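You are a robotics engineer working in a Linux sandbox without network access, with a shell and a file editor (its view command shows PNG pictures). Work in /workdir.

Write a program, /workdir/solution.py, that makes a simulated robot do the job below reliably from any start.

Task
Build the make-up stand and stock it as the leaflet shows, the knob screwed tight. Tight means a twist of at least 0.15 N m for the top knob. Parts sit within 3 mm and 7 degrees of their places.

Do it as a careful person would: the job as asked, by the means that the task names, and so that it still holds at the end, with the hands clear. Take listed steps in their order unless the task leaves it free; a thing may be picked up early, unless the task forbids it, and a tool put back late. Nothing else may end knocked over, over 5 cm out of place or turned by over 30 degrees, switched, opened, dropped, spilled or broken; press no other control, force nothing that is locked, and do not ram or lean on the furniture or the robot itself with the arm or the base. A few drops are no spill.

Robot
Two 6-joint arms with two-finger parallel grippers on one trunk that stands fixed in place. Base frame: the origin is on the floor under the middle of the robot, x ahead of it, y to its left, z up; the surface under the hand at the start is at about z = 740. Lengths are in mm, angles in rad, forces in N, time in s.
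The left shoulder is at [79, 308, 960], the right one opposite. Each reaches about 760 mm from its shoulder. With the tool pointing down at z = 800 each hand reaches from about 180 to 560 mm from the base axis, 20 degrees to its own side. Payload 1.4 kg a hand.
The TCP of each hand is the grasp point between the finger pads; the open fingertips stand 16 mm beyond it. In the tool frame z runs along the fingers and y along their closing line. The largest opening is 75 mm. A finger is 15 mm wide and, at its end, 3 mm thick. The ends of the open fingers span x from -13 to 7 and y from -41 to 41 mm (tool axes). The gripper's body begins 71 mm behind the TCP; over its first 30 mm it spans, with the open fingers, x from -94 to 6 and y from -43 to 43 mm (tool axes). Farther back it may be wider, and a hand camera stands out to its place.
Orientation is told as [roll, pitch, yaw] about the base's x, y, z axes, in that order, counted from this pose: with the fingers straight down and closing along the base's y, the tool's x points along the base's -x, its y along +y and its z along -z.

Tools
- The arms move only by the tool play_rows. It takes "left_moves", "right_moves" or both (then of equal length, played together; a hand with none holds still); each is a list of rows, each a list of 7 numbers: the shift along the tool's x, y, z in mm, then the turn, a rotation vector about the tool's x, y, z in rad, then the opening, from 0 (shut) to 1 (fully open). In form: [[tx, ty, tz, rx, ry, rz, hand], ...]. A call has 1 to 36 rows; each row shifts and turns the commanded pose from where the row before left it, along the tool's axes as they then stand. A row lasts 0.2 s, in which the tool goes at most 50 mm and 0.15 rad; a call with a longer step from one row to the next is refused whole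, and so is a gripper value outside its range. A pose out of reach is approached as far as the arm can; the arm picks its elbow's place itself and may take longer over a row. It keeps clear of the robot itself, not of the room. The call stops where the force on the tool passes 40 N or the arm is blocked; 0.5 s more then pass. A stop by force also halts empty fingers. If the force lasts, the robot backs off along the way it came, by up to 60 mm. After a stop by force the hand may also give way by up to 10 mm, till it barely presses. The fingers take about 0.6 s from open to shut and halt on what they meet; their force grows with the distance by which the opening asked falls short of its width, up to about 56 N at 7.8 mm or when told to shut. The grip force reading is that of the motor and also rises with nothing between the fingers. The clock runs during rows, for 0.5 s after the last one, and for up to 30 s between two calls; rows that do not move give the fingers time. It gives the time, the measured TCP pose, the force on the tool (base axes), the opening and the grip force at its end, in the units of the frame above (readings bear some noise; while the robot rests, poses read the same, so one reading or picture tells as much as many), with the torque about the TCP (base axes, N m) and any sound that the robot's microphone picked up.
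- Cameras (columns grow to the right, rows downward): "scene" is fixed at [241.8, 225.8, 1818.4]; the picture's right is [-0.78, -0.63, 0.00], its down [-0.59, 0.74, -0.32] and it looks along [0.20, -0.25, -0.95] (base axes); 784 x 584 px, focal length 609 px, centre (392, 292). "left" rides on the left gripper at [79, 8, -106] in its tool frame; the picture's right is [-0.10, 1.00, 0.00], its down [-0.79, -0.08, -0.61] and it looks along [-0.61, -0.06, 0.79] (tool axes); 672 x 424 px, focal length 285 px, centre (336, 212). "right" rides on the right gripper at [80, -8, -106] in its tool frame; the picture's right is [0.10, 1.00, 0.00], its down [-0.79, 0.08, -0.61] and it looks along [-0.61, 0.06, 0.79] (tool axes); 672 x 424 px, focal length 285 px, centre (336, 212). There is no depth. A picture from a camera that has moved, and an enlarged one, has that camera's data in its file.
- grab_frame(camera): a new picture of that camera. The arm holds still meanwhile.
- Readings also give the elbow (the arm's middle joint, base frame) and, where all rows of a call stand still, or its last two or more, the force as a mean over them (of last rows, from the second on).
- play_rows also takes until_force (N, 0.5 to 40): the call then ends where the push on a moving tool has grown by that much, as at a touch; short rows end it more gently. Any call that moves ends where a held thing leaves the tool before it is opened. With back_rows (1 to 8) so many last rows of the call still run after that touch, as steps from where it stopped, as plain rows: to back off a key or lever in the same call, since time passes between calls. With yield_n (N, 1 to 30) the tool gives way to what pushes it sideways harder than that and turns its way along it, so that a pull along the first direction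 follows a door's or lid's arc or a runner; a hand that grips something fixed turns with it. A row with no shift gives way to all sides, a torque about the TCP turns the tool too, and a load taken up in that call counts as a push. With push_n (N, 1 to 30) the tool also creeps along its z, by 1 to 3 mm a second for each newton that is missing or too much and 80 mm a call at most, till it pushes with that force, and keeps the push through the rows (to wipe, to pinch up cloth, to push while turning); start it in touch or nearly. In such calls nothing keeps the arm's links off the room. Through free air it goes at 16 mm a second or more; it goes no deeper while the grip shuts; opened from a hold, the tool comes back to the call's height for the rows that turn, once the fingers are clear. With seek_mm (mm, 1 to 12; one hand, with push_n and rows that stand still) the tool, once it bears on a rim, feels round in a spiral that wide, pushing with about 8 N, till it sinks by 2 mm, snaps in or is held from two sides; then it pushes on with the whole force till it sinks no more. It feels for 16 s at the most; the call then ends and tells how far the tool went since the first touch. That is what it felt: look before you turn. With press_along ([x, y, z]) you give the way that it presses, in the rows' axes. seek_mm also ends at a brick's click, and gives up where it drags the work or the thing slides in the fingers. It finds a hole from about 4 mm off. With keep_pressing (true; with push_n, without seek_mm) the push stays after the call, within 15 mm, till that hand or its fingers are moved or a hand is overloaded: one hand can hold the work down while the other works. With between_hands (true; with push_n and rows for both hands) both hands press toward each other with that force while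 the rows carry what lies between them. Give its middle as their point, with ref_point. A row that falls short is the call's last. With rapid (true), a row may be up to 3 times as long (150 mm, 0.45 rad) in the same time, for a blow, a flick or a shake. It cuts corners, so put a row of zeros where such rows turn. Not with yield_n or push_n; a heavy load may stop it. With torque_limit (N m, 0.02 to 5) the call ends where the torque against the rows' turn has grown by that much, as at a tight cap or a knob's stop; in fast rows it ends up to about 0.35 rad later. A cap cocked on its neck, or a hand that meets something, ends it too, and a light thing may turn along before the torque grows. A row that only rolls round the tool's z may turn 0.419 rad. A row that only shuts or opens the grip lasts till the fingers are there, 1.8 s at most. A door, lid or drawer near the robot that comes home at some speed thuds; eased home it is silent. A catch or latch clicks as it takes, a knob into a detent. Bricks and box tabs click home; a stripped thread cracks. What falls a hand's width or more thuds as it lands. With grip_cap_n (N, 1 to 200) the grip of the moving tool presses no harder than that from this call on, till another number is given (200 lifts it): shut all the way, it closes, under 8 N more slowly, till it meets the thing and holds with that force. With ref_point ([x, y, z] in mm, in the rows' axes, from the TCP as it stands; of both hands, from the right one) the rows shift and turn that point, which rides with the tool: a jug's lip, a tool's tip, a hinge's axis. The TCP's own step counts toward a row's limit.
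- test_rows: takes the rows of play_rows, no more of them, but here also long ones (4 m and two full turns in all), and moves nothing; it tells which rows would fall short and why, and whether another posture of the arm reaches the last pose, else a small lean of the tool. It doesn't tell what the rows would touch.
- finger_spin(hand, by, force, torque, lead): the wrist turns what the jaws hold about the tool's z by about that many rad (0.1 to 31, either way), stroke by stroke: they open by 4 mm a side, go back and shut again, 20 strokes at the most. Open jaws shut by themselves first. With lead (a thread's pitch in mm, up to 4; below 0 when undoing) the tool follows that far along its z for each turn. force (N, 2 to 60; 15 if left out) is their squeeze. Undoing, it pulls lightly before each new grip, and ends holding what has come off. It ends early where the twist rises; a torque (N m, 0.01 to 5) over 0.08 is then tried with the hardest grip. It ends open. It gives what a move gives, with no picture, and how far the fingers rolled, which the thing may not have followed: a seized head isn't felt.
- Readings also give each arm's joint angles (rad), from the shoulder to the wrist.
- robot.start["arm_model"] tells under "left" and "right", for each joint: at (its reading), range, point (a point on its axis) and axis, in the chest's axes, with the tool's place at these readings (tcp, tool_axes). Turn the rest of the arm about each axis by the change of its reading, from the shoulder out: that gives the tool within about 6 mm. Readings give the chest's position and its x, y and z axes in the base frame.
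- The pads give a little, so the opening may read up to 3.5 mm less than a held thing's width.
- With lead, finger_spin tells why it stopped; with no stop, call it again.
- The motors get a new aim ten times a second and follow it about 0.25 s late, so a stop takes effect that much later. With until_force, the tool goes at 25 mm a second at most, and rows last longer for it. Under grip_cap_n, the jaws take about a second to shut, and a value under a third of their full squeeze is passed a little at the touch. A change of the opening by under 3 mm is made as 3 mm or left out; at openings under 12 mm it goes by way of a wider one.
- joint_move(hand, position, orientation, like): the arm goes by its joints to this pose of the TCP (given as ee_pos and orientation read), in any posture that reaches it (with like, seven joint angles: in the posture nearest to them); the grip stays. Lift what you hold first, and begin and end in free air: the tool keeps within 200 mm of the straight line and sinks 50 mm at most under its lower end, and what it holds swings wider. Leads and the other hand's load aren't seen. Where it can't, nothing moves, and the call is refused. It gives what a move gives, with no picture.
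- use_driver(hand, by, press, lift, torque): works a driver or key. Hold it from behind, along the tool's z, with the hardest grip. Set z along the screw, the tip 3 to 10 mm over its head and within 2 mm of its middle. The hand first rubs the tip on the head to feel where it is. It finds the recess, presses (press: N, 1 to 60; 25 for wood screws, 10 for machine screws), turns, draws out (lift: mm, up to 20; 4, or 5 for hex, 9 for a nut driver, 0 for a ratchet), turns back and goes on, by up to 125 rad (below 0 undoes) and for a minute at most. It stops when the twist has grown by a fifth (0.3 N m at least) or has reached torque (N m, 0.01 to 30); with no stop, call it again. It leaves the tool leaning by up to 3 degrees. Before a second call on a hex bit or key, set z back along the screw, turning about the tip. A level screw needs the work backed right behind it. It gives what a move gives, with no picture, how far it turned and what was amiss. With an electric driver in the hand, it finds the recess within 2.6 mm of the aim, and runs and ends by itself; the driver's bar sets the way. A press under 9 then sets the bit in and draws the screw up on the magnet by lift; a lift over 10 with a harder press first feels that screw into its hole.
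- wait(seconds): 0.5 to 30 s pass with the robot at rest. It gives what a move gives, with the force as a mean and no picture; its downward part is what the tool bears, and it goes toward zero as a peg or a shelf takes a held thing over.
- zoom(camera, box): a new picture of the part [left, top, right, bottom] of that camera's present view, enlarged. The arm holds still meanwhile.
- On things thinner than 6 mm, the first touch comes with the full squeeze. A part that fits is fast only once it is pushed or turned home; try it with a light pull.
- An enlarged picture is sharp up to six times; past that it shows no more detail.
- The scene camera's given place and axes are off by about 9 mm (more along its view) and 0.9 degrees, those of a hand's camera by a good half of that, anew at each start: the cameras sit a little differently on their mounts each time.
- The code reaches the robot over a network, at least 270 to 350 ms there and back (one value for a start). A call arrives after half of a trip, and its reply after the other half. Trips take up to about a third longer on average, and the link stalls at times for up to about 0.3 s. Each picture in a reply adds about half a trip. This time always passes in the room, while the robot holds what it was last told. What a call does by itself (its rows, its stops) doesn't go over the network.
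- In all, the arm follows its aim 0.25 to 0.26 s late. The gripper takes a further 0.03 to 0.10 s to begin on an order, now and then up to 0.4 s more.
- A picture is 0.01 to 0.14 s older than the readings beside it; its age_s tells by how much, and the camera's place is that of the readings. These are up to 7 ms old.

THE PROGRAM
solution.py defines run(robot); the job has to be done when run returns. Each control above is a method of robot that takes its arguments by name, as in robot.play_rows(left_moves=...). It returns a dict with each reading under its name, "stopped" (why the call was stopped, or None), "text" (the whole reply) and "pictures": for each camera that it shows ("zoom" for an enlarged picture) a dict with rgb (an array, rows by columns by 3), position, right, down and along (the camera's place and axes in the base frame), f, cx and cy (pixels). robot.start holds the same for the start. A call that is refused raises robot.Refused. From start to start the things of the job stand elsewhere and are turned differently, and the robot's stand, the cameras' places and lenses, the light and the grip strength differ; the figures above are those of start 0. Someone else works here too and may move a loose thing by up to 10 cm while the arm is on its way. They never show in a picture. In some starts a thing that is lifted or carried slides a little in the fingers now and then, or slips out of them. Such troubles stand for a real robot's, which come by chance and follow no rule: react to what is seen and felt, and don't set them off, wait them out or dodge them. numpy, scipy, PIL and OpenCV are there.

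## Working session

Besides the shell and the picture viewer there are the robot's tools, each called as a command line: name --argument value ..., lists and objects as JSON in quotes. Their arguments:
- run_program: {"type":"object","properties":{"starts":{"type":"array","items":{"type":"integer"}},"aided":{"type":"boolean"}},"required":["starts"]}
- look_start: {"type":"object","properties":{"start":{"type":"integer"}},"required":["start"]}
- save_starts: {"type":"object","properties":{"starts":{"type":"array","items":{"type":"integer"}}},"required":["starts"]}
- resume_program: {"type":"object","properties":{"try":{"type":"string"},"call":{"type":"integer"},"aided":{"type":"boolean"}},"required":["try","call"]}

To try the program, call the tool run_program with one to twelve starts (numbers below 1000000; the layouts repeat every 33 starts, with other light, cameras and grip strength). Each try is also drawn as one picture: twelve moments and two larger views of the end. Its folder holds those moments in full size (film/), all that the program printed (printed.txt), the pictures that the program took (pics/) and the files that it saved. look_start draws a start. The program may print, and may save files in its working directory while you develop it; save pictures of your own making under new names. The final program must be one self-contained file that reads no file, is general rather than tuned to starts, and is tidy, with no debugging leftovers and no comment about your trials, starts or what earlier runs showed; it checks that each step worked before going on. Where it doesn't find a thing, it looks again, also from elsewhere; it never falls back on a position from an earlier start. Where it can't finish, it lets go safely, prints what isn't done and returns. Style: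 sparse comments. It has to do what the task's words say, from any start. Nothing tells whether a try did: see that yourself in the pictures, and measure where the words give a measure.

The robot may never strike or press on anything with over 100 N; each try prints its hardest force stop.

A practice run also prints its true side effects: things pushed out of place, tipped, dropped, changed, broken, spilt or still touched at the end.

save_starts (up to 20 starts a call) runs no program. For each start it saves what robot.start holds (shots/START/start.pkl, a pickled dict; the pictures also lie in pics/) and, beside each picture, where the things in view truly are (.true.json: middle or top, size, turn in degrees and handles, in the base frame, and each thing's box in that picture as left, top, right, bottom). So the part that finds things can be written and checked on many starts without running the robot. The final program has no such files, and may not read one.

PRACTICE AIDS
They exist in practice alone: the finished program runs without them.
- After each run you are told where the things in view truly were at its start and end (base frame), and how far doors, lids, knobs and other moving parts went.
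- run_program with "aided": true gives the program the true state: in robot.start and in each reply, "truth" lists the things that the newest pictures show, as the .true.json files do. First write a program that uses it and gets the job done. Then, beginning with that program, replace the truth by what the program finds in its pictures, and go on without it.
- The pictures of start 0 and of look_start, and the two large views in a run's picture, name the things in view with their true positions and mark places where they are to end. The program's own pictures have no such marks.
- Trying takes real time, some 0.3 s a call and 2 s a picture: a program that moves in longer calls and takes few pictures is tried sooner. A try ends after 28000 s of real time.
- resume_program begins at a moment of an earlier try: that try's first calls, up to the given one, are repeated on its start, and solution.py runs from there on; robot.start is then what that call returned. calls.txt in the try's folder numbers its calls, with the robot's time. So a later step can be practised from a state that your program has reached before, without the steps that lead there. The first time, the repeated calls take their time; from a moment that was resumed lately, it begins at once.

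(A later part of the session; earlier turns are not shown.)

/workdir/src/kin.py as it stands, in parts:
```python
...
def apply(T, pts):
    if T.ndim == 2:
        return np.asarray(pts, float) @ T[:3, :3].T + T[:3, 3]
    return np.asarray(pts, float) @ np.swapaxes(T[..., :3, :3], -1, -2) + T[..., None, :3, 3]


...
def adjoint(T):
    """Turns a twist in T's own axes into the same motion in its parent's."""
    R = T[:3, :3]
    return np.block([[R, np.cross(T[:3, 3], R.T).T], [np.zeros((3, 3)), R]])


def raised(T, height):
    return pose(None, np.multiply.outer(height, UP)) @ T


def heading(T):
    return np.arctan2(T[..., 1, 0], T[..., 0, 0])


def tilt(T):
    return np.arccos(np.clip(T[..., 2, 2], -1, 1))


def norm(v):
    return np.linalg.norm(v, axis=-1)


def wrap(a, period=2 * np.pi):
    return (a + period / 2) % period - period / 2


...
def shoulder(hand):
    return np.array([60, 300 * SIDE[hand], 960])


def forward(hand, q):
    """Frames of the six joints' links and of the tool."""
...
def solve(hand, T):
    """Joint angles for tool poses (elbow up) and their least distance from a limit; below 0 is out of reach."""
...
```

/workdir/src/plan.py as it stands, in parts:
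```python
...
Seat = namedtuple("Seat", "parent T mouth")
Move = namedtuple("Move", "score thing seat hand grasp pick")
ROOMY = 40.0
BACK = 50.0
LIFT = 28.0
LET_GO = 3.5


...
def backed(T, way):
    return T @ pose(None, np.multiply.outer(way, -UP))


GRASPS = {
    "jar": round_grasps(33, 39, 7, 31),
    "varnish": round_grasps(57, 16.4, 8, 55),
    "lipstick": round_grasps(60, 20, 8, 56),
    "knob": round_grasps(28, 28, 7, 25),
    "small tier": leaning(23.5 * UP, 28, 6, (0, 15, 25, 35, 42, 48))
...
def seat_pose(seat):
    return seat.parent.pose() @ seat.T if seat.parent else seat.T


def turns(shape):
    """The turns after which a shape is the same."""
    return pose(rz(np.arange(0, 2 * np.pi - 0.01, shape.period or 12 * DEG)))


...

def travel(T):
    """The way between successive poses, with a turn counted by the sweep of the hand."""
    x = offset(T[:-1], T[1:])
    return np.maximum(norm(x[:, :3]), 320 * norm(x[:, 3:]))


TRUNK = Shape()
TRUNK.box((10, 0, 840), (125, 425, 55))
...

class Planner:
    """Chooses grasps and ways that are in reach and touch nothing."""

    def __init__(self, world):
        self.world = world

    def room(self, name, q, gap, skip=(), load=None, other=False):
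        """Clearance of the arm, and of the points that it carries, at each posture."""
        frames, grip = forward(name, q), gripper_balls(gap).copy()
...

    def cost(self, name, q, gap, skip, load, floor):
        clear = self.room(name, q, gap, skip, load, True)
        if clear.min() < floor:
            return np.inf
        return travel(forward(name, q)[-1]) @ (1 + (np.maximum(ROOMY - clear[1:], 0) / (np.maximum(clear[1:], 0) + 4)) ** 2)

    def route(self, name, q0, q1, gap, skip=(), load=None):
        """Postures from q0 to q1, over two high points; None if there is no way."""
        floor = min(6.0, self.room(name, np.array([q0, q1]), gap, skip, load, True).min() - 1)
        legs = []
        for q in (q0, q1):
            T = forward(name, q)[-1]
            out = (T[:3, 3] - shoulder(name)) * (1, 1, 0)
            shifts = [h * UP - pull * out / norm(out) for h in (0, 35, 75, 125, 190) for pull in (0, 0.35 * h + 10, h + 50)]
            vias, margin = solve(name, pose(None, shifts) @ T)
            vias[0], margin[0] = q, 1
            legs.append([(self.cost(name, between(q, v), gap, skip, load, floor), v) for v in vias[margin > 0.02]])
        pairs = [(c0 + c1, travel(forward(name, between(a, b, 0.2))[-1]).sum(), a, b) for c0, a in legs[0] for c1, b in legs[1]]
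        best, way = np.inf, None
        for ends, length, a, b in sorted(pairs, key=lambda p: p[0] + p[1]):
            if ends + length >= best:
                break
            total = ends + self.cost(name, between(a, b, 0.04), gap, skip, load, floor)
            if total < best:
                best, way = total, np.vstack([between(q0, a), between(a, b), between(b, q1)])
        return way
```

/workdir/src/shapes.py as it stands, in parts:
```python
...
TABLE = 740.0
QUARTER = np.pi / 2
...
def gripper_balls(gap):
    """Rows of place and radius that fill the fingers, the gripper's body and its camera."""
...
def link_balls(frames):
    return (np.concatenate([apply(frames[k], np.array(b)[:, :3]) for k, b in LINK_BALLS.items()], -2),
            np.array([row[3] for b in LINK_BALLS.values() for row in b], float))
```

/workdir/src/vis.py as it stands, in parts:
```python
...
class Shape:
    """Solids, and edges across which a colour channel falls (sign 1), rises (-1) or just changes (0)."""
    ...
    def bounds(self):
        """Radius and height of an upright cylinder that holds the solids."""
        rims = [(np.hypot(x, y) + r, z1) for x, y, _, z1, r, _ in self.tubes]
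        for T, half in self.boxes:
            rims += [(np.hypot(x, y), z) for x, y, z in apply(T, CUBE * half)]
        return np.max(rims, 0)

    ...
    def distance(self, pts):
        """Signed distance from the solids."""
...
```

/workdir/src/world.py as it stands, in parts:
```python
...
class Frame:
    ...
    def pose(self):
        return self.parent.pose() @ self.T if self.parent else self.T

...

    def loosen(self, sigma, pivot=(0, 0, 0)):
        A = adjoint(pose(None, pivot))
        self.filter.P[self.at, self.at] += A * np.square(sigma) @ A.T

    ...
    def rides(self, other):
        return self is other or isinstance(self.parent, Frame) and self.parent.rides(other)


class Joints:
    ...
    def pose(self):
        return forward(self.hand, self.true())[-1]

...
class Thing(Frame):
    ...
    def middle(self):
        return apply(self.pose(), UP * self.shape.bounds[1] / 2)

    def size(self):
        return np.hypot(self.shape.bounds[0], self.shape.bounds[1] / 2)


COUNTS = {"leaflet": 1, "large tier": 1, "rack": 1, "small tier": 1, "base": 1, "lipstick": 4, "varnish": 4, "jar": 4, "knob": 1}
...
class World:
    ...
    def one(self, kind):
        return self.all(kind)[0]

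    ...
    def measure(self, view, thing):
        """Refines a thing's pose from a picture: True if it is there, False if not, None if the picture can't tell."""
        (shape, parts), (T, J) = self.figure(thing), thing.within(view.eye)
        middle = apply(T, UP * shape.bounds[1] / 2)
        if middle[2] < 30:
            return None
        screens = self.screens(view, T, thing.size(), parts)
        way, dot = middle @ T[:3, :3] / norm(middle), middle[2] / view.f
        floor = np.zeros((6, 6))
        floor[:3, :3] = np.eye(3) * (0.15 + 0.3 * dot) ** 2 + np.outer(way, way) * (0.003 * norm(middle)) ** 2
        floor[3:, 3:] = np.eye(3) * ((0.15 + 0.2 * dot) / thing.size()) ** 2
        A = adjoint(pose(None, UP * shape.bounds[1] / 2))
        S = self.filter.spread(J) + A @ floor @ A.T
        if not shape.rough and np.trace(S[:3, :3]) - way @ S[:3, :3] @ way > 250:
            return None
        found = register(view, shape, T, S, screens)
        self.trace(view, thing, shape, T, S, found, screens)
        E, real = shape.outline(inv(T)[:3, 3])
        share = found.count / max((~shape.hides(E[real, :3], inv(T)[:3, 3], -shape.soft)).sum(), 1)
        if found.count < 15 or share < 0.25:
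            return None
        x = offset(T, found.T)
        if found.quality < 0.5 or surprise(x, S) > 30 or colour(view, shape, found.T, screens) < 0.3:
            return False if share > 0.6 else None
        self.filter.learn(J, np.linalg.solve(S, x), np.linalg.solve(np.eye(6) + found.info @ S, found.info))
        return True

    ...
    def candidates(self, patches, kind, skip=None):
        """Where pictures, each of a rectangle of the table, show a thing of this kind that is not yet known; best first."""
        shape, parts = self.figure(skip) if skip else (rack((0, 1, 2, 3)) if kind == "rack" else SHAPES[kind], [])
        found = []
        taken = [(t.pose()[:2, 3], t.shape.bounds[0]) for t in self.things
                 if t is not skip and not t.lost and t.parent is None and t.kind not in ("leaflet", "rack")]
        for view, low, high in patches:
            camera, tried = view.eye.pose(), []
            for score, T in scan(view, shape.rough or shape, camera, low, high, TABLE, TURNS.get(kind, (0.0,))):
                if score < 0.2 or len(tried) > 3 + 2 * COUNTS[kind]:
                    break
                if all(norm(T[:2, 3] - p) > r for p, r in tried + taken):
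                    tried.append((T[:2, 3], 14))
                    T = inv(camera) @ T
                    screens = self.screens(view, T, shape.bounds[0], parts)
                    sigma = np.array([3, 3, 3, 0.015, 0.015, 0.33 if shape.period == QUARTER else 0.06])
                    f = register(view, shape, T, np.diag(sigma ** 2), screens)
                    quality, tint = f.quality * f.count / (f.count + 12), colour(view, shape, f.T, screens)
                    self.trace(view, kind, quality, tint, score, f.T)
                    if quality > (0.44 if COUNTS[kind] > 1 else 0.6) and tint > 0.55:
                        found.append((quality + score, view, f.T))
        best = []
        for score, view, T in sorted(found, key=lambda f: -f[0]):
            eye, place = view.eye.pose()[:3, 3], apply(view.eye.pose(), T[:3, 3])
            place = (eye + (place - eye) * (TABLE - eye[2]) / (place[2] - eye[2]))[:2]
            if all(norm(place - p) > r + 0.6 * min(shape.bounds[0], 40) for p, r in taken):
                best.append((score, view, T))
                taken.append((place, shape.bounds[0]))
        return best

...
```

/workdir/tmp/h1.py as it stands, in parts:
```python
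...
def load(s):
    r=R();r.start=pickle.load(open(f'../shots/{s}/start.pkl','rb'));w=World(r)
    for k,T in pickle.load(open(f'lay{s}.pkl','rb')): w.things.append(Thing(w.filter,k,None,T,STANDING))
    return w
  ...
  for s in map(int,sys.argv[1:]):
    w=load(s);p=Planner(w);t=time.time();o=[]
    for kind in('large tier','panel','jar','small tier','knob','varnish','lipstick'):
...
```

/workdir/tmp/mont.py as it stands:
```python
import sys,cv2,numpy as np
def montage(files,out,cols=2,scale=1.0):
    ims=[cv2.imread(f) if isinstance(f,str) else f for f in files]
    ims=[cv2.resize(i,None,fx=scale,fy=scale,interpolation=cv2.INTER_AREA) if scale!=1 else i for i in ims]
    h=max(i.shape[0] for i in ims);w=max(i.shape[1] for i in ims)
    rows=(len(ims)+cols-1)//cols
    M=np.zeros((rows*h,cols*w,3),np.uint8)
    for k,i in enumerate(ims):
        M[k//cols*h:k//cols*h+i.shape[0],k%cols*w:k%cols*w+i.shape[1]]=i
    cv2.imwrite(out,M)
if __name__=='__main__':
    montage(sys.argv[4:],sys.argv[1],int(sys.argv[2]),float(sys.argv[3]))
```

run_program --starts '[1,12,14,19]'

```text
start 1: the program ran to its end; ended at 65 s after 18 calls; force stops 0; side effects: none; picture: runs/010_start1/film.png
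truly, at the start (base frame, mm): large tier middle [553.0, 284.0, 750.0], turned 2.0 degrees; small tier middle [589.0, -160.0, 753.0], turned 177.0 degrees; divider panel middle [452.0, 461.0, 786.0], turned -98.0 degrees; night cream jar middle [666.0, 449.0, 759.0], turned 64.0 degrees; nail varnish bottle middle [594.0, 29.0, 774.0], turned -178.0 degrees; navy lipstick middle [347.0, -249.0, 776.0], turned -141.0 degrees; divider panel middle [490.0, 455.0, 786.0], turned -98.0 degrees; night cream jar middle [420.0, 364.0, 759.0], turned -118.0 degrees; nail varnish bottle middle [715.0, -188.0, 774.0], turned 85.0 degrees; navy lipstick middle [406.0, -210.0, 776.0], turned -142.0 degrees; divider panel middle [528.0, 450.0, 786.0], turned -98.0 degrees; night cream jar middle [349.0, 356.0, 759.0], turned -121.0 degrees; nail varnish bottle middle [383.0, -396.0, 774.0], turned 66.0 degrees; navy lipstick middle [479.0, -356.0, 776.0], turned 98.0 degrees; divider panel middle [565.0, 445.0, 786.0], turned -98.0 degrees; night cream jar middle [361.0, -80.0, 759.0], turned 85.0 degrees
truly, at the end (base frame, mm): large tier middle [553.0, 284.0, 750.0], turned 2.0 degrees; small tier middle [589.0, -160.0, 753.0], turned 177.0 degrees; divider panel middle [452.0, 461.0, 786.0], turned -98.0 degrees; night cream jar middle [666.0, 449.0, 759.0], turned 64.0 degrees; nail varnish bottle middle [594.0, 29.0, 774.0], turned -178.0 degrees; navy lipstick middle [347.0, -249.0, 776.0], turned -141.0 degrees; divider panel middle [490.0, 455.0, 786.0], turned -98.0 degrees; night cream jar middle [420.0, 364.0, 759.0], turned -118.0 degrees; nail varnish bottle middle [715.0, -188.0, 774.0], turned 85.0 degrees; navy lipstick middle [406.0, -210.0, 776.0],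 turned -142.0 degrees; divider panel middle [528.0, 450.0, 786.0], turned -98.0 degrees; night cream jar middle [349.0, 356.0, 759.0], turned -121.0 degrees; nail varnish bottle middle [383.0, -396.0, 774.0], turned 66.0 degrees; navy lipstick middle [479.0, -356.0, 776.0], turned 98.0 degrees; divider panel middle [565.0, 445.0, 786.0], turned -98.0 degrees; night cream jar middle [361.0, -80.0, 759.0], turned 85.0 degrees
missing [] real 174 18 9

start 12: the program ran to its end; ended at 12 s after 9 calls; force stops 0; side effects: none; picture: runs/010_start12/film.png
truly, at the start (base frame, mm): large tier middle [591.0, 247.0, 750.0], turned 4.0 degrees; small tier middle [519.0, -166.0, 753.0], turned -112.0 degrees; divider panel middle [460.0, 396.0, 786.0], turned -77.0 degrees; night cream jar middle [380.0, 342.0, 759.0], turned -165.0 degrees; nail varnish bottle middle [438.0, -32.0, 774.0], turned 107.0 degrees; navy lipstick middle [602.0, -389.0, 776.0], turned -6.0 degrees; divider panel middle [497.0, 404.0, 786.0], turned -77.0 degrees; night cream jar middle [720.0, 414.0, 759.0], turned 109.0 degrees; nail varnish bottle middle [412.0, 180.0, 774.0], turned -147.0 degrees; navy lipstick middle [673.0, -35.0, 776.0], turned -166.0 degrees; divider panel middle [534.0, 413.0, 786.0], turned -77.0 degrees; night cream jar middle [379.0, 3.0, 759.0], turned 76.0 degrees; nail varnish bottle middle [718.0, -160.0, 774.0], turned -89.0 degrees; navy lipstick middle [374.0, -386.0, 776.0], turned -142.0 degrees; divider panel middle [571.0, 421.0, 786.0], turned -77.0 degrees; night cream jar middle [343.0, 250.0, 759.0], turned 132.0 degrees
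truly, at the end (base frame, mm): large tier middle [591.0, 247.0, 750.0], turned 4.0 degrees; small tier middle [519.0, -166.0, 753.0], turned -112.0 degrees; divider panel middle [460.0, 396.0, 786.0], turned -77.0 degrees; night cream jar middle [380.0, 342.0, 759.0], turned -165.0 degrees; nail varnish bottle middle [438.0, -32.0, 774.0], turned 107.0 degrees; navy lipstick middle [602.0, -389.0, 776.0], turned -6.0 degrees; divider panel middle [497.0, 404.0, 786.0], turned -77.0 degrees; night cream jar middle [720.0, 414.0, 759.0], turned 109.0 degrees; nail varnish bottle middle [412.0, 180.0, 774.0], turned -147.0 degrees; navy lipstick middle [673.0, -35.0, 776.0], turned -166.0 degrees; divider panel middle [534.0, 413.0, 786.0], turned -77.0 degrees; night cream jar middle [379.0, 3.0, 759.0], turned 76.0 degrees; nail varnish bottle middle [718.0, -160.0, 774.0], turned -89.0 degrees; navy lipstick middle [374.0, -386.0, 776.0], turned -142.0 degrees; divider panel middle [571.0, 421.0, 786.0], turned -77.0 degrees; night cream jar middle [343.0, 250.0, 759.0], turned 132.0 degrees
ast):
  File "/workdir/src/rig.py", line 64, in start
    try: body(j)
         ~~~~^^^
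  File "solution.py", line 3, in <lambda>
    def run(robot): start(robot,lambda j:j.survey())
                                         ~~~~~~~~^^
  File "/workdir/src/job.py", line 76, in survey
    for point, height in ((world.one(kind).middle(), 300), (world.one("base").middle(), 200)):
                                                            ~~~~~~~~~^^^^^^^^
  File "/workdir/src/world.py", line 183, in one
    return self.all(kind)[0]
           ~~~~~~~~~~~~~~^^^
IndexError: list index out of range

missing ['base'] real 58 9 5

start 14: the program ran to its end; ended at 67 s after 18 calls; force stops 0; side effects: none; picture: runs/010_start14/film.png
truly, at the start (base frame, mm): large tier middle [564.0, 234.0, 750.0], turned 170.0 degrees; small tier middle [523.0, -115.0, 753.0], turned 179.0 degrees; divider panel middle [375.0, 411.0, 786.0], turned -99.0 degrees; night cream jar middle [628.0, 386.0, 759.0], turned -177.0 degrees; nail varnish bottle middle [660.0, 36.0, 774.0], turned 90.0 degrees; navy lipstick middle [437.0, -312.0, 776.0], turned 9.0 degrees; divider panel middle [412.0, 405.0, 786.0], turned -99.0 degrees; night cream jar middle [376.0, 305.0, 759.0], turned 17.0 degrees; nail varnish bottle middle [388.0, -202.0, 774.0], turned -58.0 degrees; navy lipstick middle [332.0, -222.0, 776.0], turned 14.0 degrees; divider panel middle [450.0, 399.0, 786.0], turned -99.0 degrees; night cream jar middle [387.0, 80.0, 759.0], turned 97.0 degrees; nail varnish bottle middle [483.0, -288.0, 774.0], turned -32.0 degrees; navy lipstick middle [411.0, -153.0, 776.0], turned -46.0 degrees; divider panel middle [487.0, 393.0, 786.0], turned -99.0 degrees; night cream jar middle [384.0, -59.0, 759.0], turned 157.0 degrees
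truly, at the end (base frame, mm): large tier middle [564.0, 234.0, 750.0], turned 170.0 degrees; small tier middle [523.0, -115.0, 753.0], turned 179.0 degrees; divider panel middle [375.0, 411.0, 786.0], turned -99.0 degrees; night cream jar middle [628.0, 386.0, 759.0], turned -177.0 degrees; nail varnish bottle middle [660.0, 36.0, 774.0], turned 90.0 degrees; navy lipstick middle [437.0, -312.0, 776.0], turned 9.0 degrees; divider panel middle [412.0, 405.0, 786.0], turned -99.0 degrees; night cream jar middle [376.0, 305.0, 759.0], turned 17.0 degrees; nail varnish bottle middle [388.0, -202.0, 774.0], turned -58.0 degrees; navy lipstick middle [332.0, -222.0, 776.0], turned 14.0 degrees; divider panel middle [450.0, 399.0, 786.0], turned -99.0 degrees; night cream jar middle [387.0, 80.0, 759.0], turned 97.0 degrees; nail varnish bottle middle [483.0, -288.0, 774.0], turned -32.0 degrees; navy lipstick middle [411.0, -153.0, 776.0], turned -46.0 degrees; divider panel middle [487.0, 393.0, 786.0], turned -99.0 degrees; night cream jar middle [384.0, -59.0, 759.0], turned 157.0 degrees
missing [] real 163 18 9

start 19: the program ran to its end; ended at 67 s after 18 calls; force stops 0; side effects: none; picture: runs/010_start19/film.png
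truly, at the start (base frame, mm): large tier middle [574.0, 247.0, 750.0], turned -96.0 degrees; small tier middle [573.0, -156.0, 753.0], turned -63.0 degrees; divider panel middle [443.0, 399.0, 786.0], turned -92.0 degrees; night cream jar middle [421.0, 274.0, 759.0], turned -21.0 degrees; nail varnish bottle middle [591.0, 26.0, 774.0], turned 170.0 degrees; navy lipstick middle [525.0, -312.0, 776.0], turned -154.0 degrees; divider panel middle [480.0, 397.0, 786.0], turned -92.0 degrees; night cream jar middle [692.0, 414.0, 759.0], turned 162.0 degrees; nail varnish bottle middle [342.0, 5.0, 774.0], turned 15.0 degrees; navy lipstick middle [398.0, -315.0, 776.0], turned 76.0 degrees; divider panel middle [518.0, 396.0, 786.0], turned -92.0 degrees; night cream jar middle [355.0, 202.0, 759.0], turned -142.0 degrees; nail varnish bottle middle [587.0, -320.0, 774.0], turned -84.0 degrees; navy lipstick middle [481.0, -335.0, 776.0], turned -17.0 degrees; divider panel middle [556.0, 394.0, 786.0], turned -92.0 degrees; night cream jar middle [348.0, 114.0, 759.0], turned 68.0 degrees
truly, at the end (base frame, mm): large tier middle [574.0, 247.0, 750.0], turned -96.0 degrees; small tier middle [573.0, -156.0, 753.0], turned -63.0 degrees; divider panel middle [443.0, 399.0, 786.0], turned -92.0 degrees; night cream jar middle [421.0, 274.0, 759.0], turned -21.0 degrees; nail varnish bottle middle [591.0, 26.0, 774.0], turned 170.0 degrees; navy lipstick middle [525.0, -312.0, 776.0], turned -154.0 degrees; divider panel middle [480.0, 397.0, 786.0], turned -92.0 degrees; night cream jar middle [692.0, 414.0, 759.0], turned 162.0 degrees; nail varnish bottle middle [342.0, 5.0, 774.0], turned 15.0 degrees; navy lipstick middle [398.0, -315.0, 776.0], turned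 76.0 degrees; divider panel middle [518.0, 396.0, 786.0], turned -92.0 degrees; night cream jar middle [355.0, 202.0, 759.0], turned -142.0 degrees; nail varnish bottle middle [587.0, -320.0, 774.0], turned -84.0 degrees; navy lipstick middle [481.0, -335.0, 776.0], turned -17.0 degrees; divider panel middle [556.0, 394.0, 786.0], turned -92.0 degrees; night cream jar middle [348.0, 114.0, 759.0], turned 68.0 degrees
missing [] real 173 18 9
```

```bash
cd /workdir && for s in 1 14; do grep -v join runs/010_start$s/log.txt | cut -c1-330; done; grep -o "?bas[^ ]*" runs/010_start12/log.txt; cd runs; rm -f ../tmp/a.png; python3 ../tmp/mont.py ../tmp/a.png 3 0.75 010_start12/ov/00[34].jpg 010_start1/ov/004.jpg 010_start1/ov/00[679].jpg
```

```text
  p1 scene f802 ?lea:0.65/1.0/0.35 ?lea:0.58/1.0/0.31 ?lea:0.66/1.0/0.30 ?lea:0.52/1.0/0.27 ?lea:0.46/1.0/0.25 ?lea:0.51/1.0/0.25 lea:0.89/36/s1/d19.5
  p2 scene f2343 ?lip:0.78/1.0/0.72 ?lip:0.77/1.0/0.37 lip:0.89/94/s0/d5.9 ?var:0.78/0.8/0.59 var:0.89/87/s0/d1.7
  p3 scene f2200 ?bas:0.44/0.6/0.22 ?lip:0.78/1.0/0.71 ?lip:0.80/1.0/0.70 ?lip:0.79/1.0/0.57 ?lip:0.78/1.0/0.38 lip:0.90/94/s1/d5.8 lip:0.89/96/s0/d4.6 ?kno:0.45/0.5/0.31
  p4 scene f2056 ?lar:0.80/1.0/0.28 ?bas:0.81/1.0/0.53 ?bas:0.80/1.0/0.43 ?bas:0.53/0.9/0.35 ?bas:0.43/0.8/0.32 bas:0.82/160/s1/d1.3 ?var:0.70/0.8/0.54 var:0.81/70/s0/d1.6
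  p5 scene f1809 ?lar:0.80/1.0/0.38 lar:0.93/71/s0/d3.3 ?rac:0.68/1.0/0.35 rac:0.70/185/s3/d8.8 ?bas:0.43/0.5/0.22 ?jar:0.77/1.0/0.50 ?jar:0.75/1.0/0.48 ?jar:0.58/1.0/0.26 jar:0.88/95/s0/d2.4 jar:0.86/88/s0/d2.3 jar:0.79/33/s0/d0.1
  p6 left f285 lar:0.88/600/s3/d17.8 rac:0.96/255/s1/d5.3 bas:0.81/209/s2/d2.1 pan:1.00/43/s0/d0.5 pan:0.96/46/s0/d0.4 pan:1.00/50/s0/d0.3 pan:0.98/50/s0/d0.4 jar:0.83/94/s1/d1.1 jar:0.75/55/s2/d1.3 var:0.89/88/s0/d1.1
  p6 left f285 ?sma:0.92/1.0/0.42 ?sma:0.43/1.0/0.21 sma:0.95/371/s1/d3.0 ?lip:0.68/0.5/0.36 ?var:0.75/0.7/0.61 ?var:0.76/0.8/0.21 var:0.85/87/s0/d0.9
  p7 left f285 lar:0.92/328/s3/d4.0 sma:0.99/513/s4/d3.3 bas:0.85/182/s1/d1.2 var:0.87/23/s2/d2.4 var:0.83/52/s0/d0.1 lip:0.88/94/s1/d1.4 lip:0.85/96/s1/d1.3 lip:0.86/43/s0/d0.3
  p7 left f285 ?lip:0.71/0.9/0.57 ?lip:0.74/1.0/0.36 ?lip:0.61/1.0/0.35 lip:0.80/95/s0/d0.6 ?var:0.79/0.8/0.64 var:0.89/88/s0/d0.2 ?jar:0.70/1.0/0.49 jar:0.78/96/s0/d0.0 ?kno:0.80/1.0/0.62 kno:1.00/48/s0/d0.1
  p8 right f285 lar:0.70/528/s2/d18.3 rac:1.00/24/s0/d0.7 sma:0.98/516/s1/d2.6 bas:0.85/207/s1/d0.6 jar:0.88/97/s0/d1.1 var:0.91/87/s0/d0.6 var:0.87/87/s0/d0.8 var:0.73/88/s1/d0.9 lip:1.00/18/s1/d0.9 lip:0.88/96/s0/d0.4
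  p9 right f285 lar:0.63/543/s2/d3.7 rac:0.94/295/s2/d1.7 sma:0.99/368/s1/d1.5 bas:0.81/191/s1/d0.6 pan:1.00/49/s0/d0.3 pan:1.00/50/s0/d0.3 pan:0.96/50/s0/d0.3 pan:1.00/46/s0/d0.4 jar:0.84/95/s1/d1.2 jar:0.83/96/s0/d0.7 jar:0.84/96/s0/d0.5 var:0.88/86/s0/d0.4 var:0.85/86/s0/d0.3
left [-0.5  0.3 -0.9  2.3 -1.   0.6  0.5 -0.   0. ] [ 0.1 -0.2 -0.5]
right [ 0.2 -0.8  1.   0.3  1.6  1.8 -0.1  0.4  0.2] [ 0.1  0.5 -0.3]
  p1 scene f802 ?lea:0.62/1.0/0.48 ?lea:0.69/1.0/0.35 ?lea:0.52/1.0/0.34 ?lea:0.52/1.0/0.34 ?lea:0.47/1.0/0.32 ?lea:0.44/1.0/0.31 lea:0.67/90/s1/d21.3
  p2 scene f2428 ?lip:0.75/1.0/0.67 ?lip:0.74/1.0/0.66 ?lip:0.75/1.0/0.39 ?lip:0.74/1.0/0.34 lip:0.89/72/s0/d2.8 ?var:0.78/0.8/0.63 ?kno:0.81/1.0/0.64 kno:1.00/50/s0/d1.0
  p3 scene f2139 ?sma:0.88/1.0/0.47 sma:0.90/511/s1/d4.4 ?bas:0.59/0.9/0.33 ?bas:0.52/0.8/0.31 ?lip:0.81/1.0/0.72 ?lip:0.79/1.0/0.68 ?lip:0.75/1.0/0.67 ?lip:0.79/1.0/0.36 lip:0.91/96/s0/d2.6 lip:0.89/96/s0/d2.6 lip:0.84/96/s0/d2.6 ?var:0.80/0.8/0.63 ?var:0.79/0.8/0.63 ?var:0.81/0.8/0.47 var:0.91/87/s0/d0.6 var:0.89/88/s0/d1.2 ?j
  p4 scene f1850 ?lar:0.87/1.0/0.62 lar:0.89/596/s2/d6.5 ?bas:0.78/1.0/0.50 ?bas:0.76/1.0/0.40 ?bas:0.57/0.8/0.33 ?bas:0.42/0.8/0.27 bas:0.80/210/s1/d1.6 ?var:0.80/0.8/0.62 ?var:0.78/0.8/0.55 var:0.90/88/s0/d0.5 var:0.88/86/s0/d1.8 ?jar:0.75/1.0/0.53 ?jar:0.72/1.0/0.50 jar:0.86/97/s0/d1.6
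  p5 scene f1562 ?rac:0.92/1.0/0.52 ?rac:0.62/1.0/0.37 ?rac:0.63/1.0/0.36 ?rac:0.43/1.0/0.26 rac:0.97/248/s0/d0.8 ?jar:0.74/1.0/0.51 ?jar:0.77/1.0/0.50 jar:0.87/97/s0/d1.5 jar:0.86/97/s0/d1.3
  p6 left f285 lar:0.84/598/s8/d43.1 rac:0.97/109/s6/d3.6 sma:0.97/503/s3/d3.4 bas:0.81/209/s6/d3.1 kno:0.98/52/s0/d1.0 pan:0.98/48/s0/d0.2 pan:1.00/43/s0/d0.2 jar:0.80/95/s0/d0.6 jar:0.81/96/s0/d0.5 jar:0.86/96/s0/d0.5 var:0.91/23/s0/d0.5 var:0.84/86/s0/d0.7 var:0.83/64/s0/d0.8 lip:0.89/96/s0/d0.8
  p7 left f285 lar:0.93/447/s7/d6.0 sma:0.99/424/s4/d3.6 bas:0.85/186/s2/d1.5 kno:1.00/44/s0/d0.5 jar:0.89/36/s6/d1.8 jar:0.82/94/s1/d0.6 var:0.90/88/s0/d0.6 var:0.90/86/s1/d1.0 var:0.83/88/s1/d1.0 lip:0.91/96/s1/d0.9 lip:0.88/96/s0/d0.4 lip:0.88/92/s1/d1.4 lip:0.88/96/s0/d1.0
  p8 right f285 lar:0.64/580/s4/d48.4 rac:0.86/302/s2/d1.9 sma:0.99/453/s5/d3.7 bas:0.88/208/s0/d0.8 kno:1.00/48/s0/d0.3 pan:0.96/50/s0/d0.4 pan:0.85/53/s0/d0.2 pan:1.00/64/s0/d0.4 pan:0.86/29/s1/d0.9 jar:0.84/95/s2/d1.1 jar:0.90/97/s0/d1.0 jar:0.86/95/s0/d0.8 jar:0.79/96/s3/d1.4 var:0.85/61/s1/d0.9 var:0.90/82/s0/d0.5 var:0.83/
  p9 right f285 lar:0.81/408/s5/d7.3 rac:0.90/334/s2/d1.5 sma:0.99/167/s3/d1.8 bas:0.80/189/s0/d0.4 pan:0.96/53/s0/d0.2 pan:1.00/64/s0/d0.4 pan:0.80/54/s0/d0.4 pan:1.00/52/s0/d0.2 jar:0.82/95/s1/d0.8 jar:0.89/96/s1/d1.0 jar:0.68/31/s0/d0.4 var:0.85/86/s0/d0.4 var:0.87/86/s0/d0.6
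left [ 0.8 -1.9  1.3  0.4 -0.2 -4.8  0.8  0.1  0. ] [ 1.8 -0.2  0. ]
right [-0.2  0.4 -0.5  3.4  0.2 -2.5  0.5  0.   0.1] [ 1.  -0.3 -0.4]
?bas:0.80/0.5/0.43
```

View /workdir/tmp/a.png

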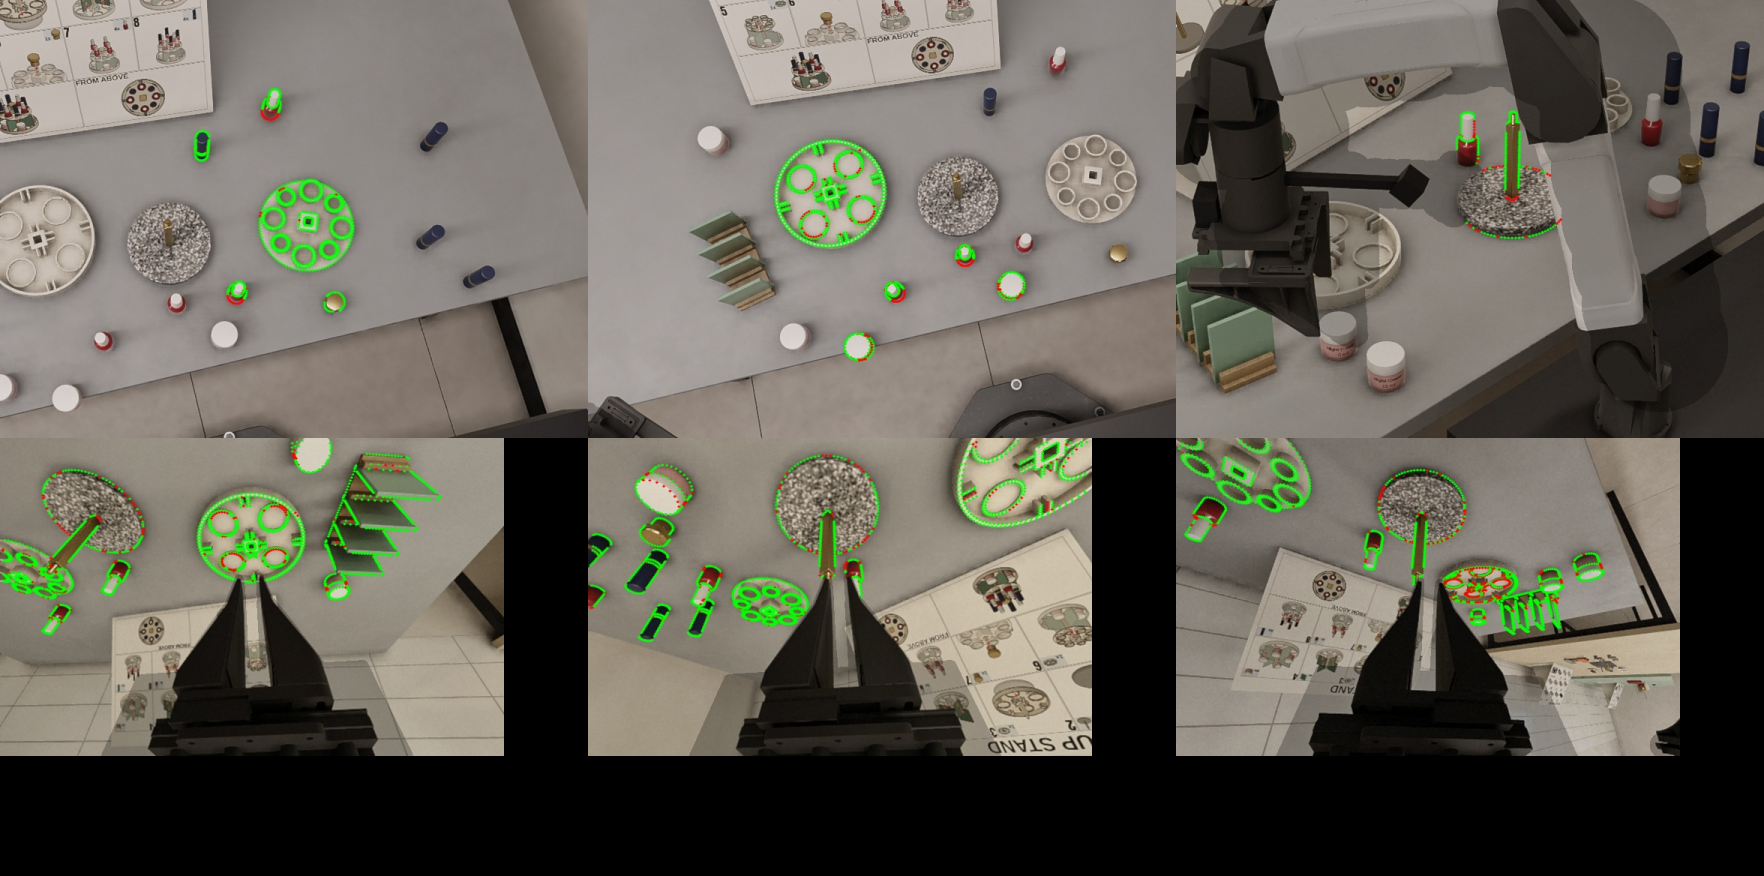

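```bash
cd /workdir && python3 - <<'E'
s=open('src/world.py').read()
s=s.replace('''    def loosen(self, sigma, pivot=(0, 0, 0)):
        A = adjoint(pose(None, pivot))
''','''    def loosen(self, sigma, axes=pose()):
        A = adjoint(axes)
''')
s=s.replace("if quality > (0.44 if COUNTS[kind] > 1 else 0.6) and tint > 0.55:","if (quality > 0.44 and tint > 0.55) if COUNTS[kind] > 1 else (quality > 0.6 and tint > 0.45):")
s=s.replace("if found.count < 15 or share < 0.25:","if found.count < 15 or share < 0.25 and found.count < 60:")
open('src/world.py','w').write(s)

s=open('src/plan.py').read()
a=s.index("class Planner:");b=s.index("    def cost(")
s=s[:a]+'''def reach(name, stations):
    """Scores rows of poses by how easily the arm takes all of them."""
    q, margin = solve(name, stations)
    margin, twist = margin.min(0), (q[0, ..., 4] - QUARTER) ** 2 + 0.6 * q[0, ..., 5] ** 2
    return q, np.where(margin > 0.025, 20 - 0.3 / np.maximum(margin, 0.025) - twist, -np.inf)


def pairings(worth, seat_count):
    """Each way to give the things seats, as keys of worth."""
    things = list({thing: 0 for thing, _ in worth})
    return [[pair for pair in zip(things, order) if pair in worth]
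            for order in permutations(range(max(seat_count, len(things))), len(things))]


class Planner:
    """Chooses grasps and ways that are in reach and touch nothing."""

    def __init__(self, world):
        self.world, self.ground = world, None

    def gaps(self, pts, radii, skip):
        """Clearance of balls, given for several postures, from the table and the things."""
        gaps = pts[..., 2] - TABLE - radii
        centres = pts.mean(1)
        span = norm(pts - centres[:, None]).max() + radii.max() + ROOMY
        for t in self.world.things:
            if t not in skip and not t.lost:
                rows = np.flatnonzero(norm(centres - t.middle()) < t.size() + span)
                i, k = np.nonzero(((pts[rows] - t.middle()) ** 2).sum(-1) < (t.size() + radii + ROOMY) ** 2)
                if len(i):
                    i = rows[i]
                    gaps[i, k] = np.minimum(gaps[i, k], t.shape.distance(apply(inv(t.pose()), pts[i, k])) - radii[k])
        return np.minimum(gaps.min(1), ROOMY)

    def hand_room(self, T, gap, skip, load=None):
        grip = gripper_balls(gap) if load is None else np.vstack([gripper_balls(gap), np.c_[load, np.zeros(len(load))]])
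        return self.gaps(apply(T, grip[:, :3]), grip[:, 3] + np.clip(-grip[:, 2] / 25 - 0.6, 0, 2), skip)

    def room(self, name, q, gap, skip=(), load=None):
        """Clearance of the arm, and of the points that it carries, at each posture."""
        frames = forward(name, q)
        pts, radii = link_balls(frames)
        least = np.minimum(self.hand_room(frames[-1], gap, skip, load), self.gaps(pts[:, 9:], radii[9:] + 4, skip))
        pts = np.concatenate([pts[:, 9:], apply(frames[-1], HAND_BALLS[:, :3])], 1)
        radii = np.r_[radii[9:], HAND_BALLS[:, 3]]
        trunk = TRUNK.distance(pts.reshape(-1, 3)).reshape(len(q), -1)
        return np.minimum(least, (np.minimum(trunk, 700 - np.abs(pts[..., 1])) - radii).min(1))

    def rate(self, name, T, lifts, gap, width, skip):
        """Scores grasp poses by the reach and the clearance on the way back along the fingers and straight up.

        Without a hand's name only the gripper's clearance counts."""
        stations = np.array([backed(T, b) for b in (0, 14, 30, BACK)] + [raised(T, h) for h in lifts])
        q, score = reach(name, stations) if name else (None, np.zeros(len(T)))
        clear = np.where(score > -np.inf, ROOMY, 0.0)
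        for k, S in enumerate(stations):
            ok, opening = clear > 1.5, gap if k < 4 else width
            if ok.any():
                room = self.room(name, q[k, ok], opening, skip) if name and k == 0 else self.hand_room(S[ok], opening, skip)
                clear[ok] = np.minimum(clear[ok], room)
        return np.where(clear > 1.5, score - 14 / np.maximum(clear, 1.5), -np.inf)

    def picks(self, thing, name, grasp):
        T = thing.pose() @ turns(thing.shape) @ grasp.T
        return T, self.rate(name, T, (LIFT,), grasp.width + 2 * grasp.spare, grasp.width, [thing])

    def places(self, thing, name, grasp, seat, skip=()):
        T = raised(seat_pose(seat), grasp.drop) @ turns(thing.shape) @ grasp.T
        lifts = np.r_[np.arange(12, seat.mouth + 6, 25), seat.mouth + HOVER] - grasp.drop
        return T, self.rate(name, T, lifts, min(grasp.width + 2 * LET_GO, 75), grasp.width, [thing, *skip])

    def options(self, things):
        """For each hand and grasp, the things that it can take, with the best score and pose."""
        found = {}
        for thing in things:
            for name in SIDE:
                for k, grasp in enumerate(GRASPS[thing.kind]):
                    T, score = self.picks(thing, name, grasp)
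                    if score.max() > -np.inf:
                        found.setdefault((name, k), []).append((thing, score.max() + grasp.merit, T[score.argmax()]))
        return found

    def moves(self, options, free):
        """The best pairing of things with seats, as far as it can be done now."""
        best = {}
        for (name, k), takes in options.items():
            grasp = GRASPS[takes[0][0].kind][k]
            for n, seat in enumerate(free):
                ease = self.places(takes[0][0], name, grasp, seat)[1].max()
                for thing, score, T in takes:
                    if score + ease > best.get((thing, n), (-np.inf,))[0]:
                        best[thing, n] = Move(score + ease, thing, seat, name, grasp, T)
        return max(([best[pair] for pair in way] for way in pairings(best, len(free))),
                   key=lambda moves: sum(m.score + 100 for m in moves))

    def mark_ground(self):
        """The table is known to reach at least as far as things stand on it."""
        feet = [apply(t.pose(), t.shape.skin)[:, :2] for t in self.world.things if t.kind != "leaflet"]
        self.ground = cv2.convexHull(np.float32(np.vstack(feet)))

    def spots(self, inset, step):
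        grid = np.mgrid[260:700:step, -520:521:step, TABLE:TABLE + 1].reshape(3, -1).T
        return grid[[cv2.pointPolygonTest(self.ground, (x, y), True) > inset for x, y, _ in grid]]

    def openness(self, pts, skip):
        """How far points on the table are from the things, on the level."""
        room = [t.shape.distance(apply(inv(t.pose()), pts + 9 * UP)) if t.kind in ("leaflet", "rack", "panel")
                else norm((pts - t.middle())[:, :2]) - t.shape.bounds[0] for t in self.world.things if t not in skip and not t.lost]
        return np.min(room, 0)

    def stand_move(self, options, free):
        """A shift and turn of the stand after which most of the things can be put in."""
        base = self.world.one("base")
        W, parts = base.pose(), [t for t in self.world.things if t.rides(base)]
        loose, radius = [t for t in self.world.things if t not in parts], max(t.shape.bounds[0] for t in parts)
        here = W[:3, 3]
        need = min(self.openness(here[None], parts)[0] - 1, radius + 14)
        spots = [here] + [p for p in self.spots(45, 25) if 20 < norm(p - here) < 190 and abs(p[1]) < 130
                          and self.openness(np.linspace(here, p, 8), parts).min() > need
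                          and self.openness(p[None], parts)[0] > 100]
        goals = np.array([pose(rz(heading(W) + a * DEG), p) for p in spots for a in range(-90, 91, 15)])
        worth = {}
        for (name, k), takes in options.items():
            for n, seat in enumerate(free):
                T, score = self.places(takes[0][0], None, GRASPS[takes[0][0].kind][k], seat, loose)
                ok = score > -np.inf
                if ok.any():
                    T = (goals @ inv(W))[:, None] @ T[ok][::1 + ok.sum() // 8]
                    ease = reach(name, np.array([T, raised(T, seat.mouth + HOVER + 12)]))[1].max(1) + score.max()
                    for thing, take, _ in takes:
                        worth[thing, n] = np.maximum(worth.get((thing, n), 0), ease + take + 100)
        value = np.max([sum((worth[pair] for pair in way), np.zeros(len(goals))) for way in pairings(worth, len(free))], 0)
        shift, turn = norm(goals[:, :3, 3] - here), np.abs(wrap(heading(goals) - heading(W)))
        value -= shift / 80 + turn + norm(goals[:, :2, 3] - (400, 0)) / 25
        handles = [(name, grasp, T, score + grasp.merit) for name in SIDE for grasp in GRASPS["base"]
                   for T, score in zip(*self.picks(base, name, grasp)) if score > -np.inf]
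        tries = 0
        for g in np.argsort(-value):
            if value[g] < 60 or tries > 8:
                return None
            steps = glide(W, goals[g], 6) @ inv(W)
            rated = [(score + reach(name, raised(steps @ T, 15)[::-1, None])[1][0], name, grasp, T) for name, grasp, T, score in handles]
            score, name, grasp, T = max(rated, key=lambda r: r[0], default=(-np.inf,) * 4)
            if score > 20 and self.room(name, solve(name, steps @ T)[0], 24, parts).min() > 10:
                tries += 1
                base.T = goals[g]
                helps = self.moves(options, free)
                base.T = W
                if helps:
                    return Move(score, base, Seat(None, goals[g], 0), name, grasp, T)

    def relay(self, options, free):
        """Puts a thing down where it can be taken better, or by the other hand."""
        for thing in {t: 0 for takes in options.values() for t, _, _ in takes}:
            spots, home = self.spots(thing.shape.bounds[0], 30), thing.T
            clear = self.openness(spots, [thing]) - thing.shape.bounds[0]
            mine = {key: [take for take in takes if take[0] is thing] for key, takes in options.items()}
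            mine = {key: takes for key, takes in mine.items() if takes}
            for name in SIDE:
                far = norm((spots - shoulder(name))[:, :2])
                ranks = np.argsort(np.abs(far - 440) + np.abs(spots[:, 1]) / 2 - 2 * np.minimum(clear, 60))
                for p in spots[[k for k in ranks if clear[k] > 18][:8]]:
                    spot = Seat(None, pose(rz(heading(thing.pose())), p), 0)
                    there = self.moves(mine, [spot])
                    if there:
                        thing.T = spot.T
                        onward = self.moves(self.options([thing]), free)
                        thing.T = home
                        if onward:
                            return there[0]

'''+s[b:]
s=s.replace('''        clear = self.room(name, q, gap, skip, load, True)
''','''        clear = self.room(name, q, gap, skip, load)
''').replace("gap, skip, load, True).min() - 1)","gap, skip, load).min() - 1)")
s=s.replace("LIFT = 28.0\n","LIFT = 28.0\nHOVER = 15.0\n")
s=s.replace('''def travel(''','''def glide(A, B, count):
    """Poses on the level from A to B."""
    t = np.linspace(0, 1, count)
    return pose(rz(t * wrap(heading(B) - heading(A))) @ A[:3, :3], A[:3, 3] + np.outer(t, B[:3, 3] - A[:3, 3]))


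def travel(''')
s=s.replace("TRUNK = Shape()","HAND_BALLS = np.array([(0, 0, -10, 35), (-45, 0, -75, 65), (87, 0, -115, 25)], float)\nTRUNK = Shape()")
open('src/plan.py','w').write(s)
E
sed -i 's/STANDING/np.zeros(6)/g' tmp/h1.py
python3 - <<'E'
s=open('/workdir/tmp/h1.py').read()
a=s.index("            if m:")
s=s[:a]+'''            if not m and kind in('large tier','panel','jar','small tier') and oo[-3:]!=['S']*3:
                t1=time.time();b=p.stand_move(op,free)
                if b:
                    W=b.thing.T;b.thing.T=b.seat.T;oo.append(f"S[{b.hand[0]}{(b.seat.T-W)[:2,3].round()}{np.degrees(wrap(heading(b.seat.T)-heading(W))):.0f} {time.time()-t1:.0f}s]");continue
            if not m and kind!='panel':
                t1=time.time();b=p.relay(op,free)
                if b: b.thing.T=b.seat.T;oo.append(f"R[{b.hand[0]}{np.degrees(np.pi-tilt(b.grasp.T)):.0f} {time.time()-t1:.0f}s]");continue
'''+s[a:].replace("w=load(s);p=Planner(w);","")
s=s.replace("p=Planner(w);t=","p=Planner(w);p.mark_ground();t=")
open('/workdir/tmp/h1.py','w').write(s)
E
for s in 1 14 19; do cp runs/010_start$s/lay.pkl tmp/lay$s.pkl; done
cd tmp && (python3 h1.py 0 1 2 3 4 5 6 8 14 > o1.txt 2>&1 & python3 h1.py 9 10 11 13 15 17 18 19 > o2.txt 2>&1; wait; cat o1.txt o2.txt)
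```

```text
Traceback (most recent call last):
  File "/workdir/tmp/h1.py", line 2, in <module>
    from plan import *
  File "/workdir/src/plan.py", line 1, in <module>
    from world import *
  File "/workdir/src/world.py", line 38, in <module>
    class Frame:
  File "/workdir/src/world.py", line 72, in Frame
    def loosen(self, sigma, axes=pose()):
                                 ~~~~^^
TypeError: Frame.pose() missing 1 required positional argument: 'self'
Traceback (most recent call last):
  File "/workdir/tmp/h1.py", line 2, in <module>
    from plan import *
  File "/workdir/src/plan.py", line 1, in <module>
    from world import *
  File "/workdir/src/world.py", line 38, in <module>
    class Frame:
  File "/workdir/src/world.py", line 72, in Frame
    def loosen(self, sigma, axes=pose()):
                                 ~~~~^^
TypeError: Frame.pose() missing 1 required positional argument: 'self'
```

```bash
cd /workdir && sed -i 's/def loosen(self, sigma, axes=pose()):/def loosen(self, sigma, axes=np.eye(4)):/' src/world.py && cd tmp && export OMP_NUM_THREADS=1 OPENBLAS_NUM_THREADS=1 && (python3 h1.py 0 1 2 3 4 5 6 8 14 > o1.txt 2>&1 & python3 h1.py 9 10 11 13 15 17 18 19 > o2.txt 2>&1; wait; cat o1.txt o2.txt)
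```

```text
0 [481.   4.] 22s l15:35 | l40:26 l28:32 l28:32 l28:34 | l57:17 r57:17 l42:32 r42:33 | r25:33 | r25:35 | r34:36 r25:37 r15:37 l25:37 | r34:35 l34:36 r25:37 r15:37
1 [385.   5.] 21s l15:35 | l28:34 l28:34 l28:34 l28:35 | l0:29 r42:32 l49:33 S[r[-102.  -42.]60 1s] l0:32 | r25:33 | r15:36 | r49:33 l34:36 r15:38 r15:38 | r25:37 r25:37 r15:37 r15:37
2 [460.  30.] 19s r40:34 | l40:30 l28:33 S[r[-19. 138.]0 0s] l28:32 l28:33 | l49:28 r49:32 l42:33 S[l[-25.   0.]-60 1s] r49:32 | r25:34 | r49:30 | l15:37 r25:37 l25:37 r15:37 | r42:33 r34:35 r25:36 r15:36
3 [460.  30.] 16s l25:34 | l28:32 l28:35 S[l[0. 0.]-90 0s] l28:33 X | r49:30 l49:33 S[r[-78.  20.]90 1s] l0:30 l49:33 | r25:33 | r34:34 | r15:31 r34:36 r34:36 r25:37 | r34:35 l34:36 r25:36 r15:37
4 [435.  55.] 18s r33:34 | l28:32 S[r[-33.  73.]45 1s] l15:33 X X | l49:30 r42:32 l49:33 S[l[-75.  50.]45 1s] l0:32 | r35:33 | P | r42:31 l15:37 r25:37 r15:37 | r57:27 r34:36 r25:37 r15:37
5 [529. 117.] 18s l25:35 | l28:33 l28:34 l28:35 X | l57:16 l0:31 l42:32 S[l[0. 0.]-90 0s] l49:30 | r48:25 | l49:32 | l34:36 l25:36 l25:37 l15:37 | r49:33 l49:33 r42:35 l25:37
6 [450.  98.] 19s l15:35 | l15:33 l15:34 l15:35 l15:36 | r57:17 l0:32 r49:32 l49:33 | r35:33 | r42:34 | l25:36 l25:36 l25:37 l15:38 | r49:27 r42:32 r34:36 r25:36
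8 [440.  60.] 16s l15:36 | l15:34 l15:34 l0:35 l15:35 | r0:29 l42:31 l0:31 r42:33 | r25:33 | r42:34 | r34:36 l34:36 r25:37 r15:37 | r42:34 r34:36 r15:36 r25:37
14 [481.  50.] 20s l15:35 | l28:34 l15:34 l15:34 l15:35 | r57:8 l0:29 l49:32 r42:33 | r35:33 | r34:35 | l49:33 r25:36 r25:37 l15:37 | r34:35 l34:36 l34:36 r25:36
9 [486.   3.] 20s l25:35 | l28:30 l28:31 l15:33 l15:35 | l57:16 r42:19 l42:31 r49:32 | r25:33 | r25:35 | r49:30 l25:37 r15:37 r25:37 | r42:34 l34:36 r25:36 r15:37
10 [435.  30.] 21s l15:35 | l28:34 l15:34 X X | r49:28 l42:31 l49:32 S[l[-58. -64.]15 1s] l0:32 | r25:34 | r49:32 | l42:35 r15:37 l15:37 l15:37 | r49:28 r42:35 l34:35 r25:37
11 [450. -53.] 15s l25:35 | l28:30 l28:31 l15:34 l15:35 | l49:21 r0:31 l42:32 r42:33 | r15:34 | r15:36 | r25:37 r25:37 r15:37 r15:38 | r49:28 r49:31 r15:37 r15:37
13 [392.  44.] 21s l15:35 | l15:34 l15:35 l15:36 l15:36 | r0:31 l42:31 l0:32 l0:32 | r15:34 | r15:36 | l15:35 r15:36 r15:36 l25:37 | r25:36 r25:37 r25:37 r15:37
15 [435. 105.] 25s l15:35 | l28:34 l15:35 l15:36 X | l0:31 l0:32 l42:33 S[l[-40.   7.]-60 1s] l0:32 | r40:21 | r34:35 | r25:37 l25:37 l15:37 l15:37 | l42:34 r25:36 l25:36 l15:37
17 [426. -34.] 21s l25:35 | l28:32 l28:33 l15:33 l15:35 | l49:31 r0:31 r49:32 R[r25 1s] l42:18 | r15:34 | r34:35 | r25:37 r15:37 l15:37 r15:37 | r25:36 r25:36 r15:36 r15:37
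18 [532.  90.] 16s l25:35 | l28:31 l28:32 l28:35 X | r57:17 r49:31 l42:32 S[l[0. 0.]75 1s] l42:31 | r42:30 | r49:33 | r57:17 l34:35 l25:37 l15:37 | r42:34 l42:34 r34:35 l34:35
19 [460.  30.] 19s l25:35 | l28:33 l15:33 l15:34 l15:35 | l0:27 l42:32 r49:33 S[l[-22. -21.]-90 0s] l49:29 | r35:33 | r25:34 | l49:31 l15:37 r15:37 r25:37 | r34:35 l25:36 r25:37 r15:37
```

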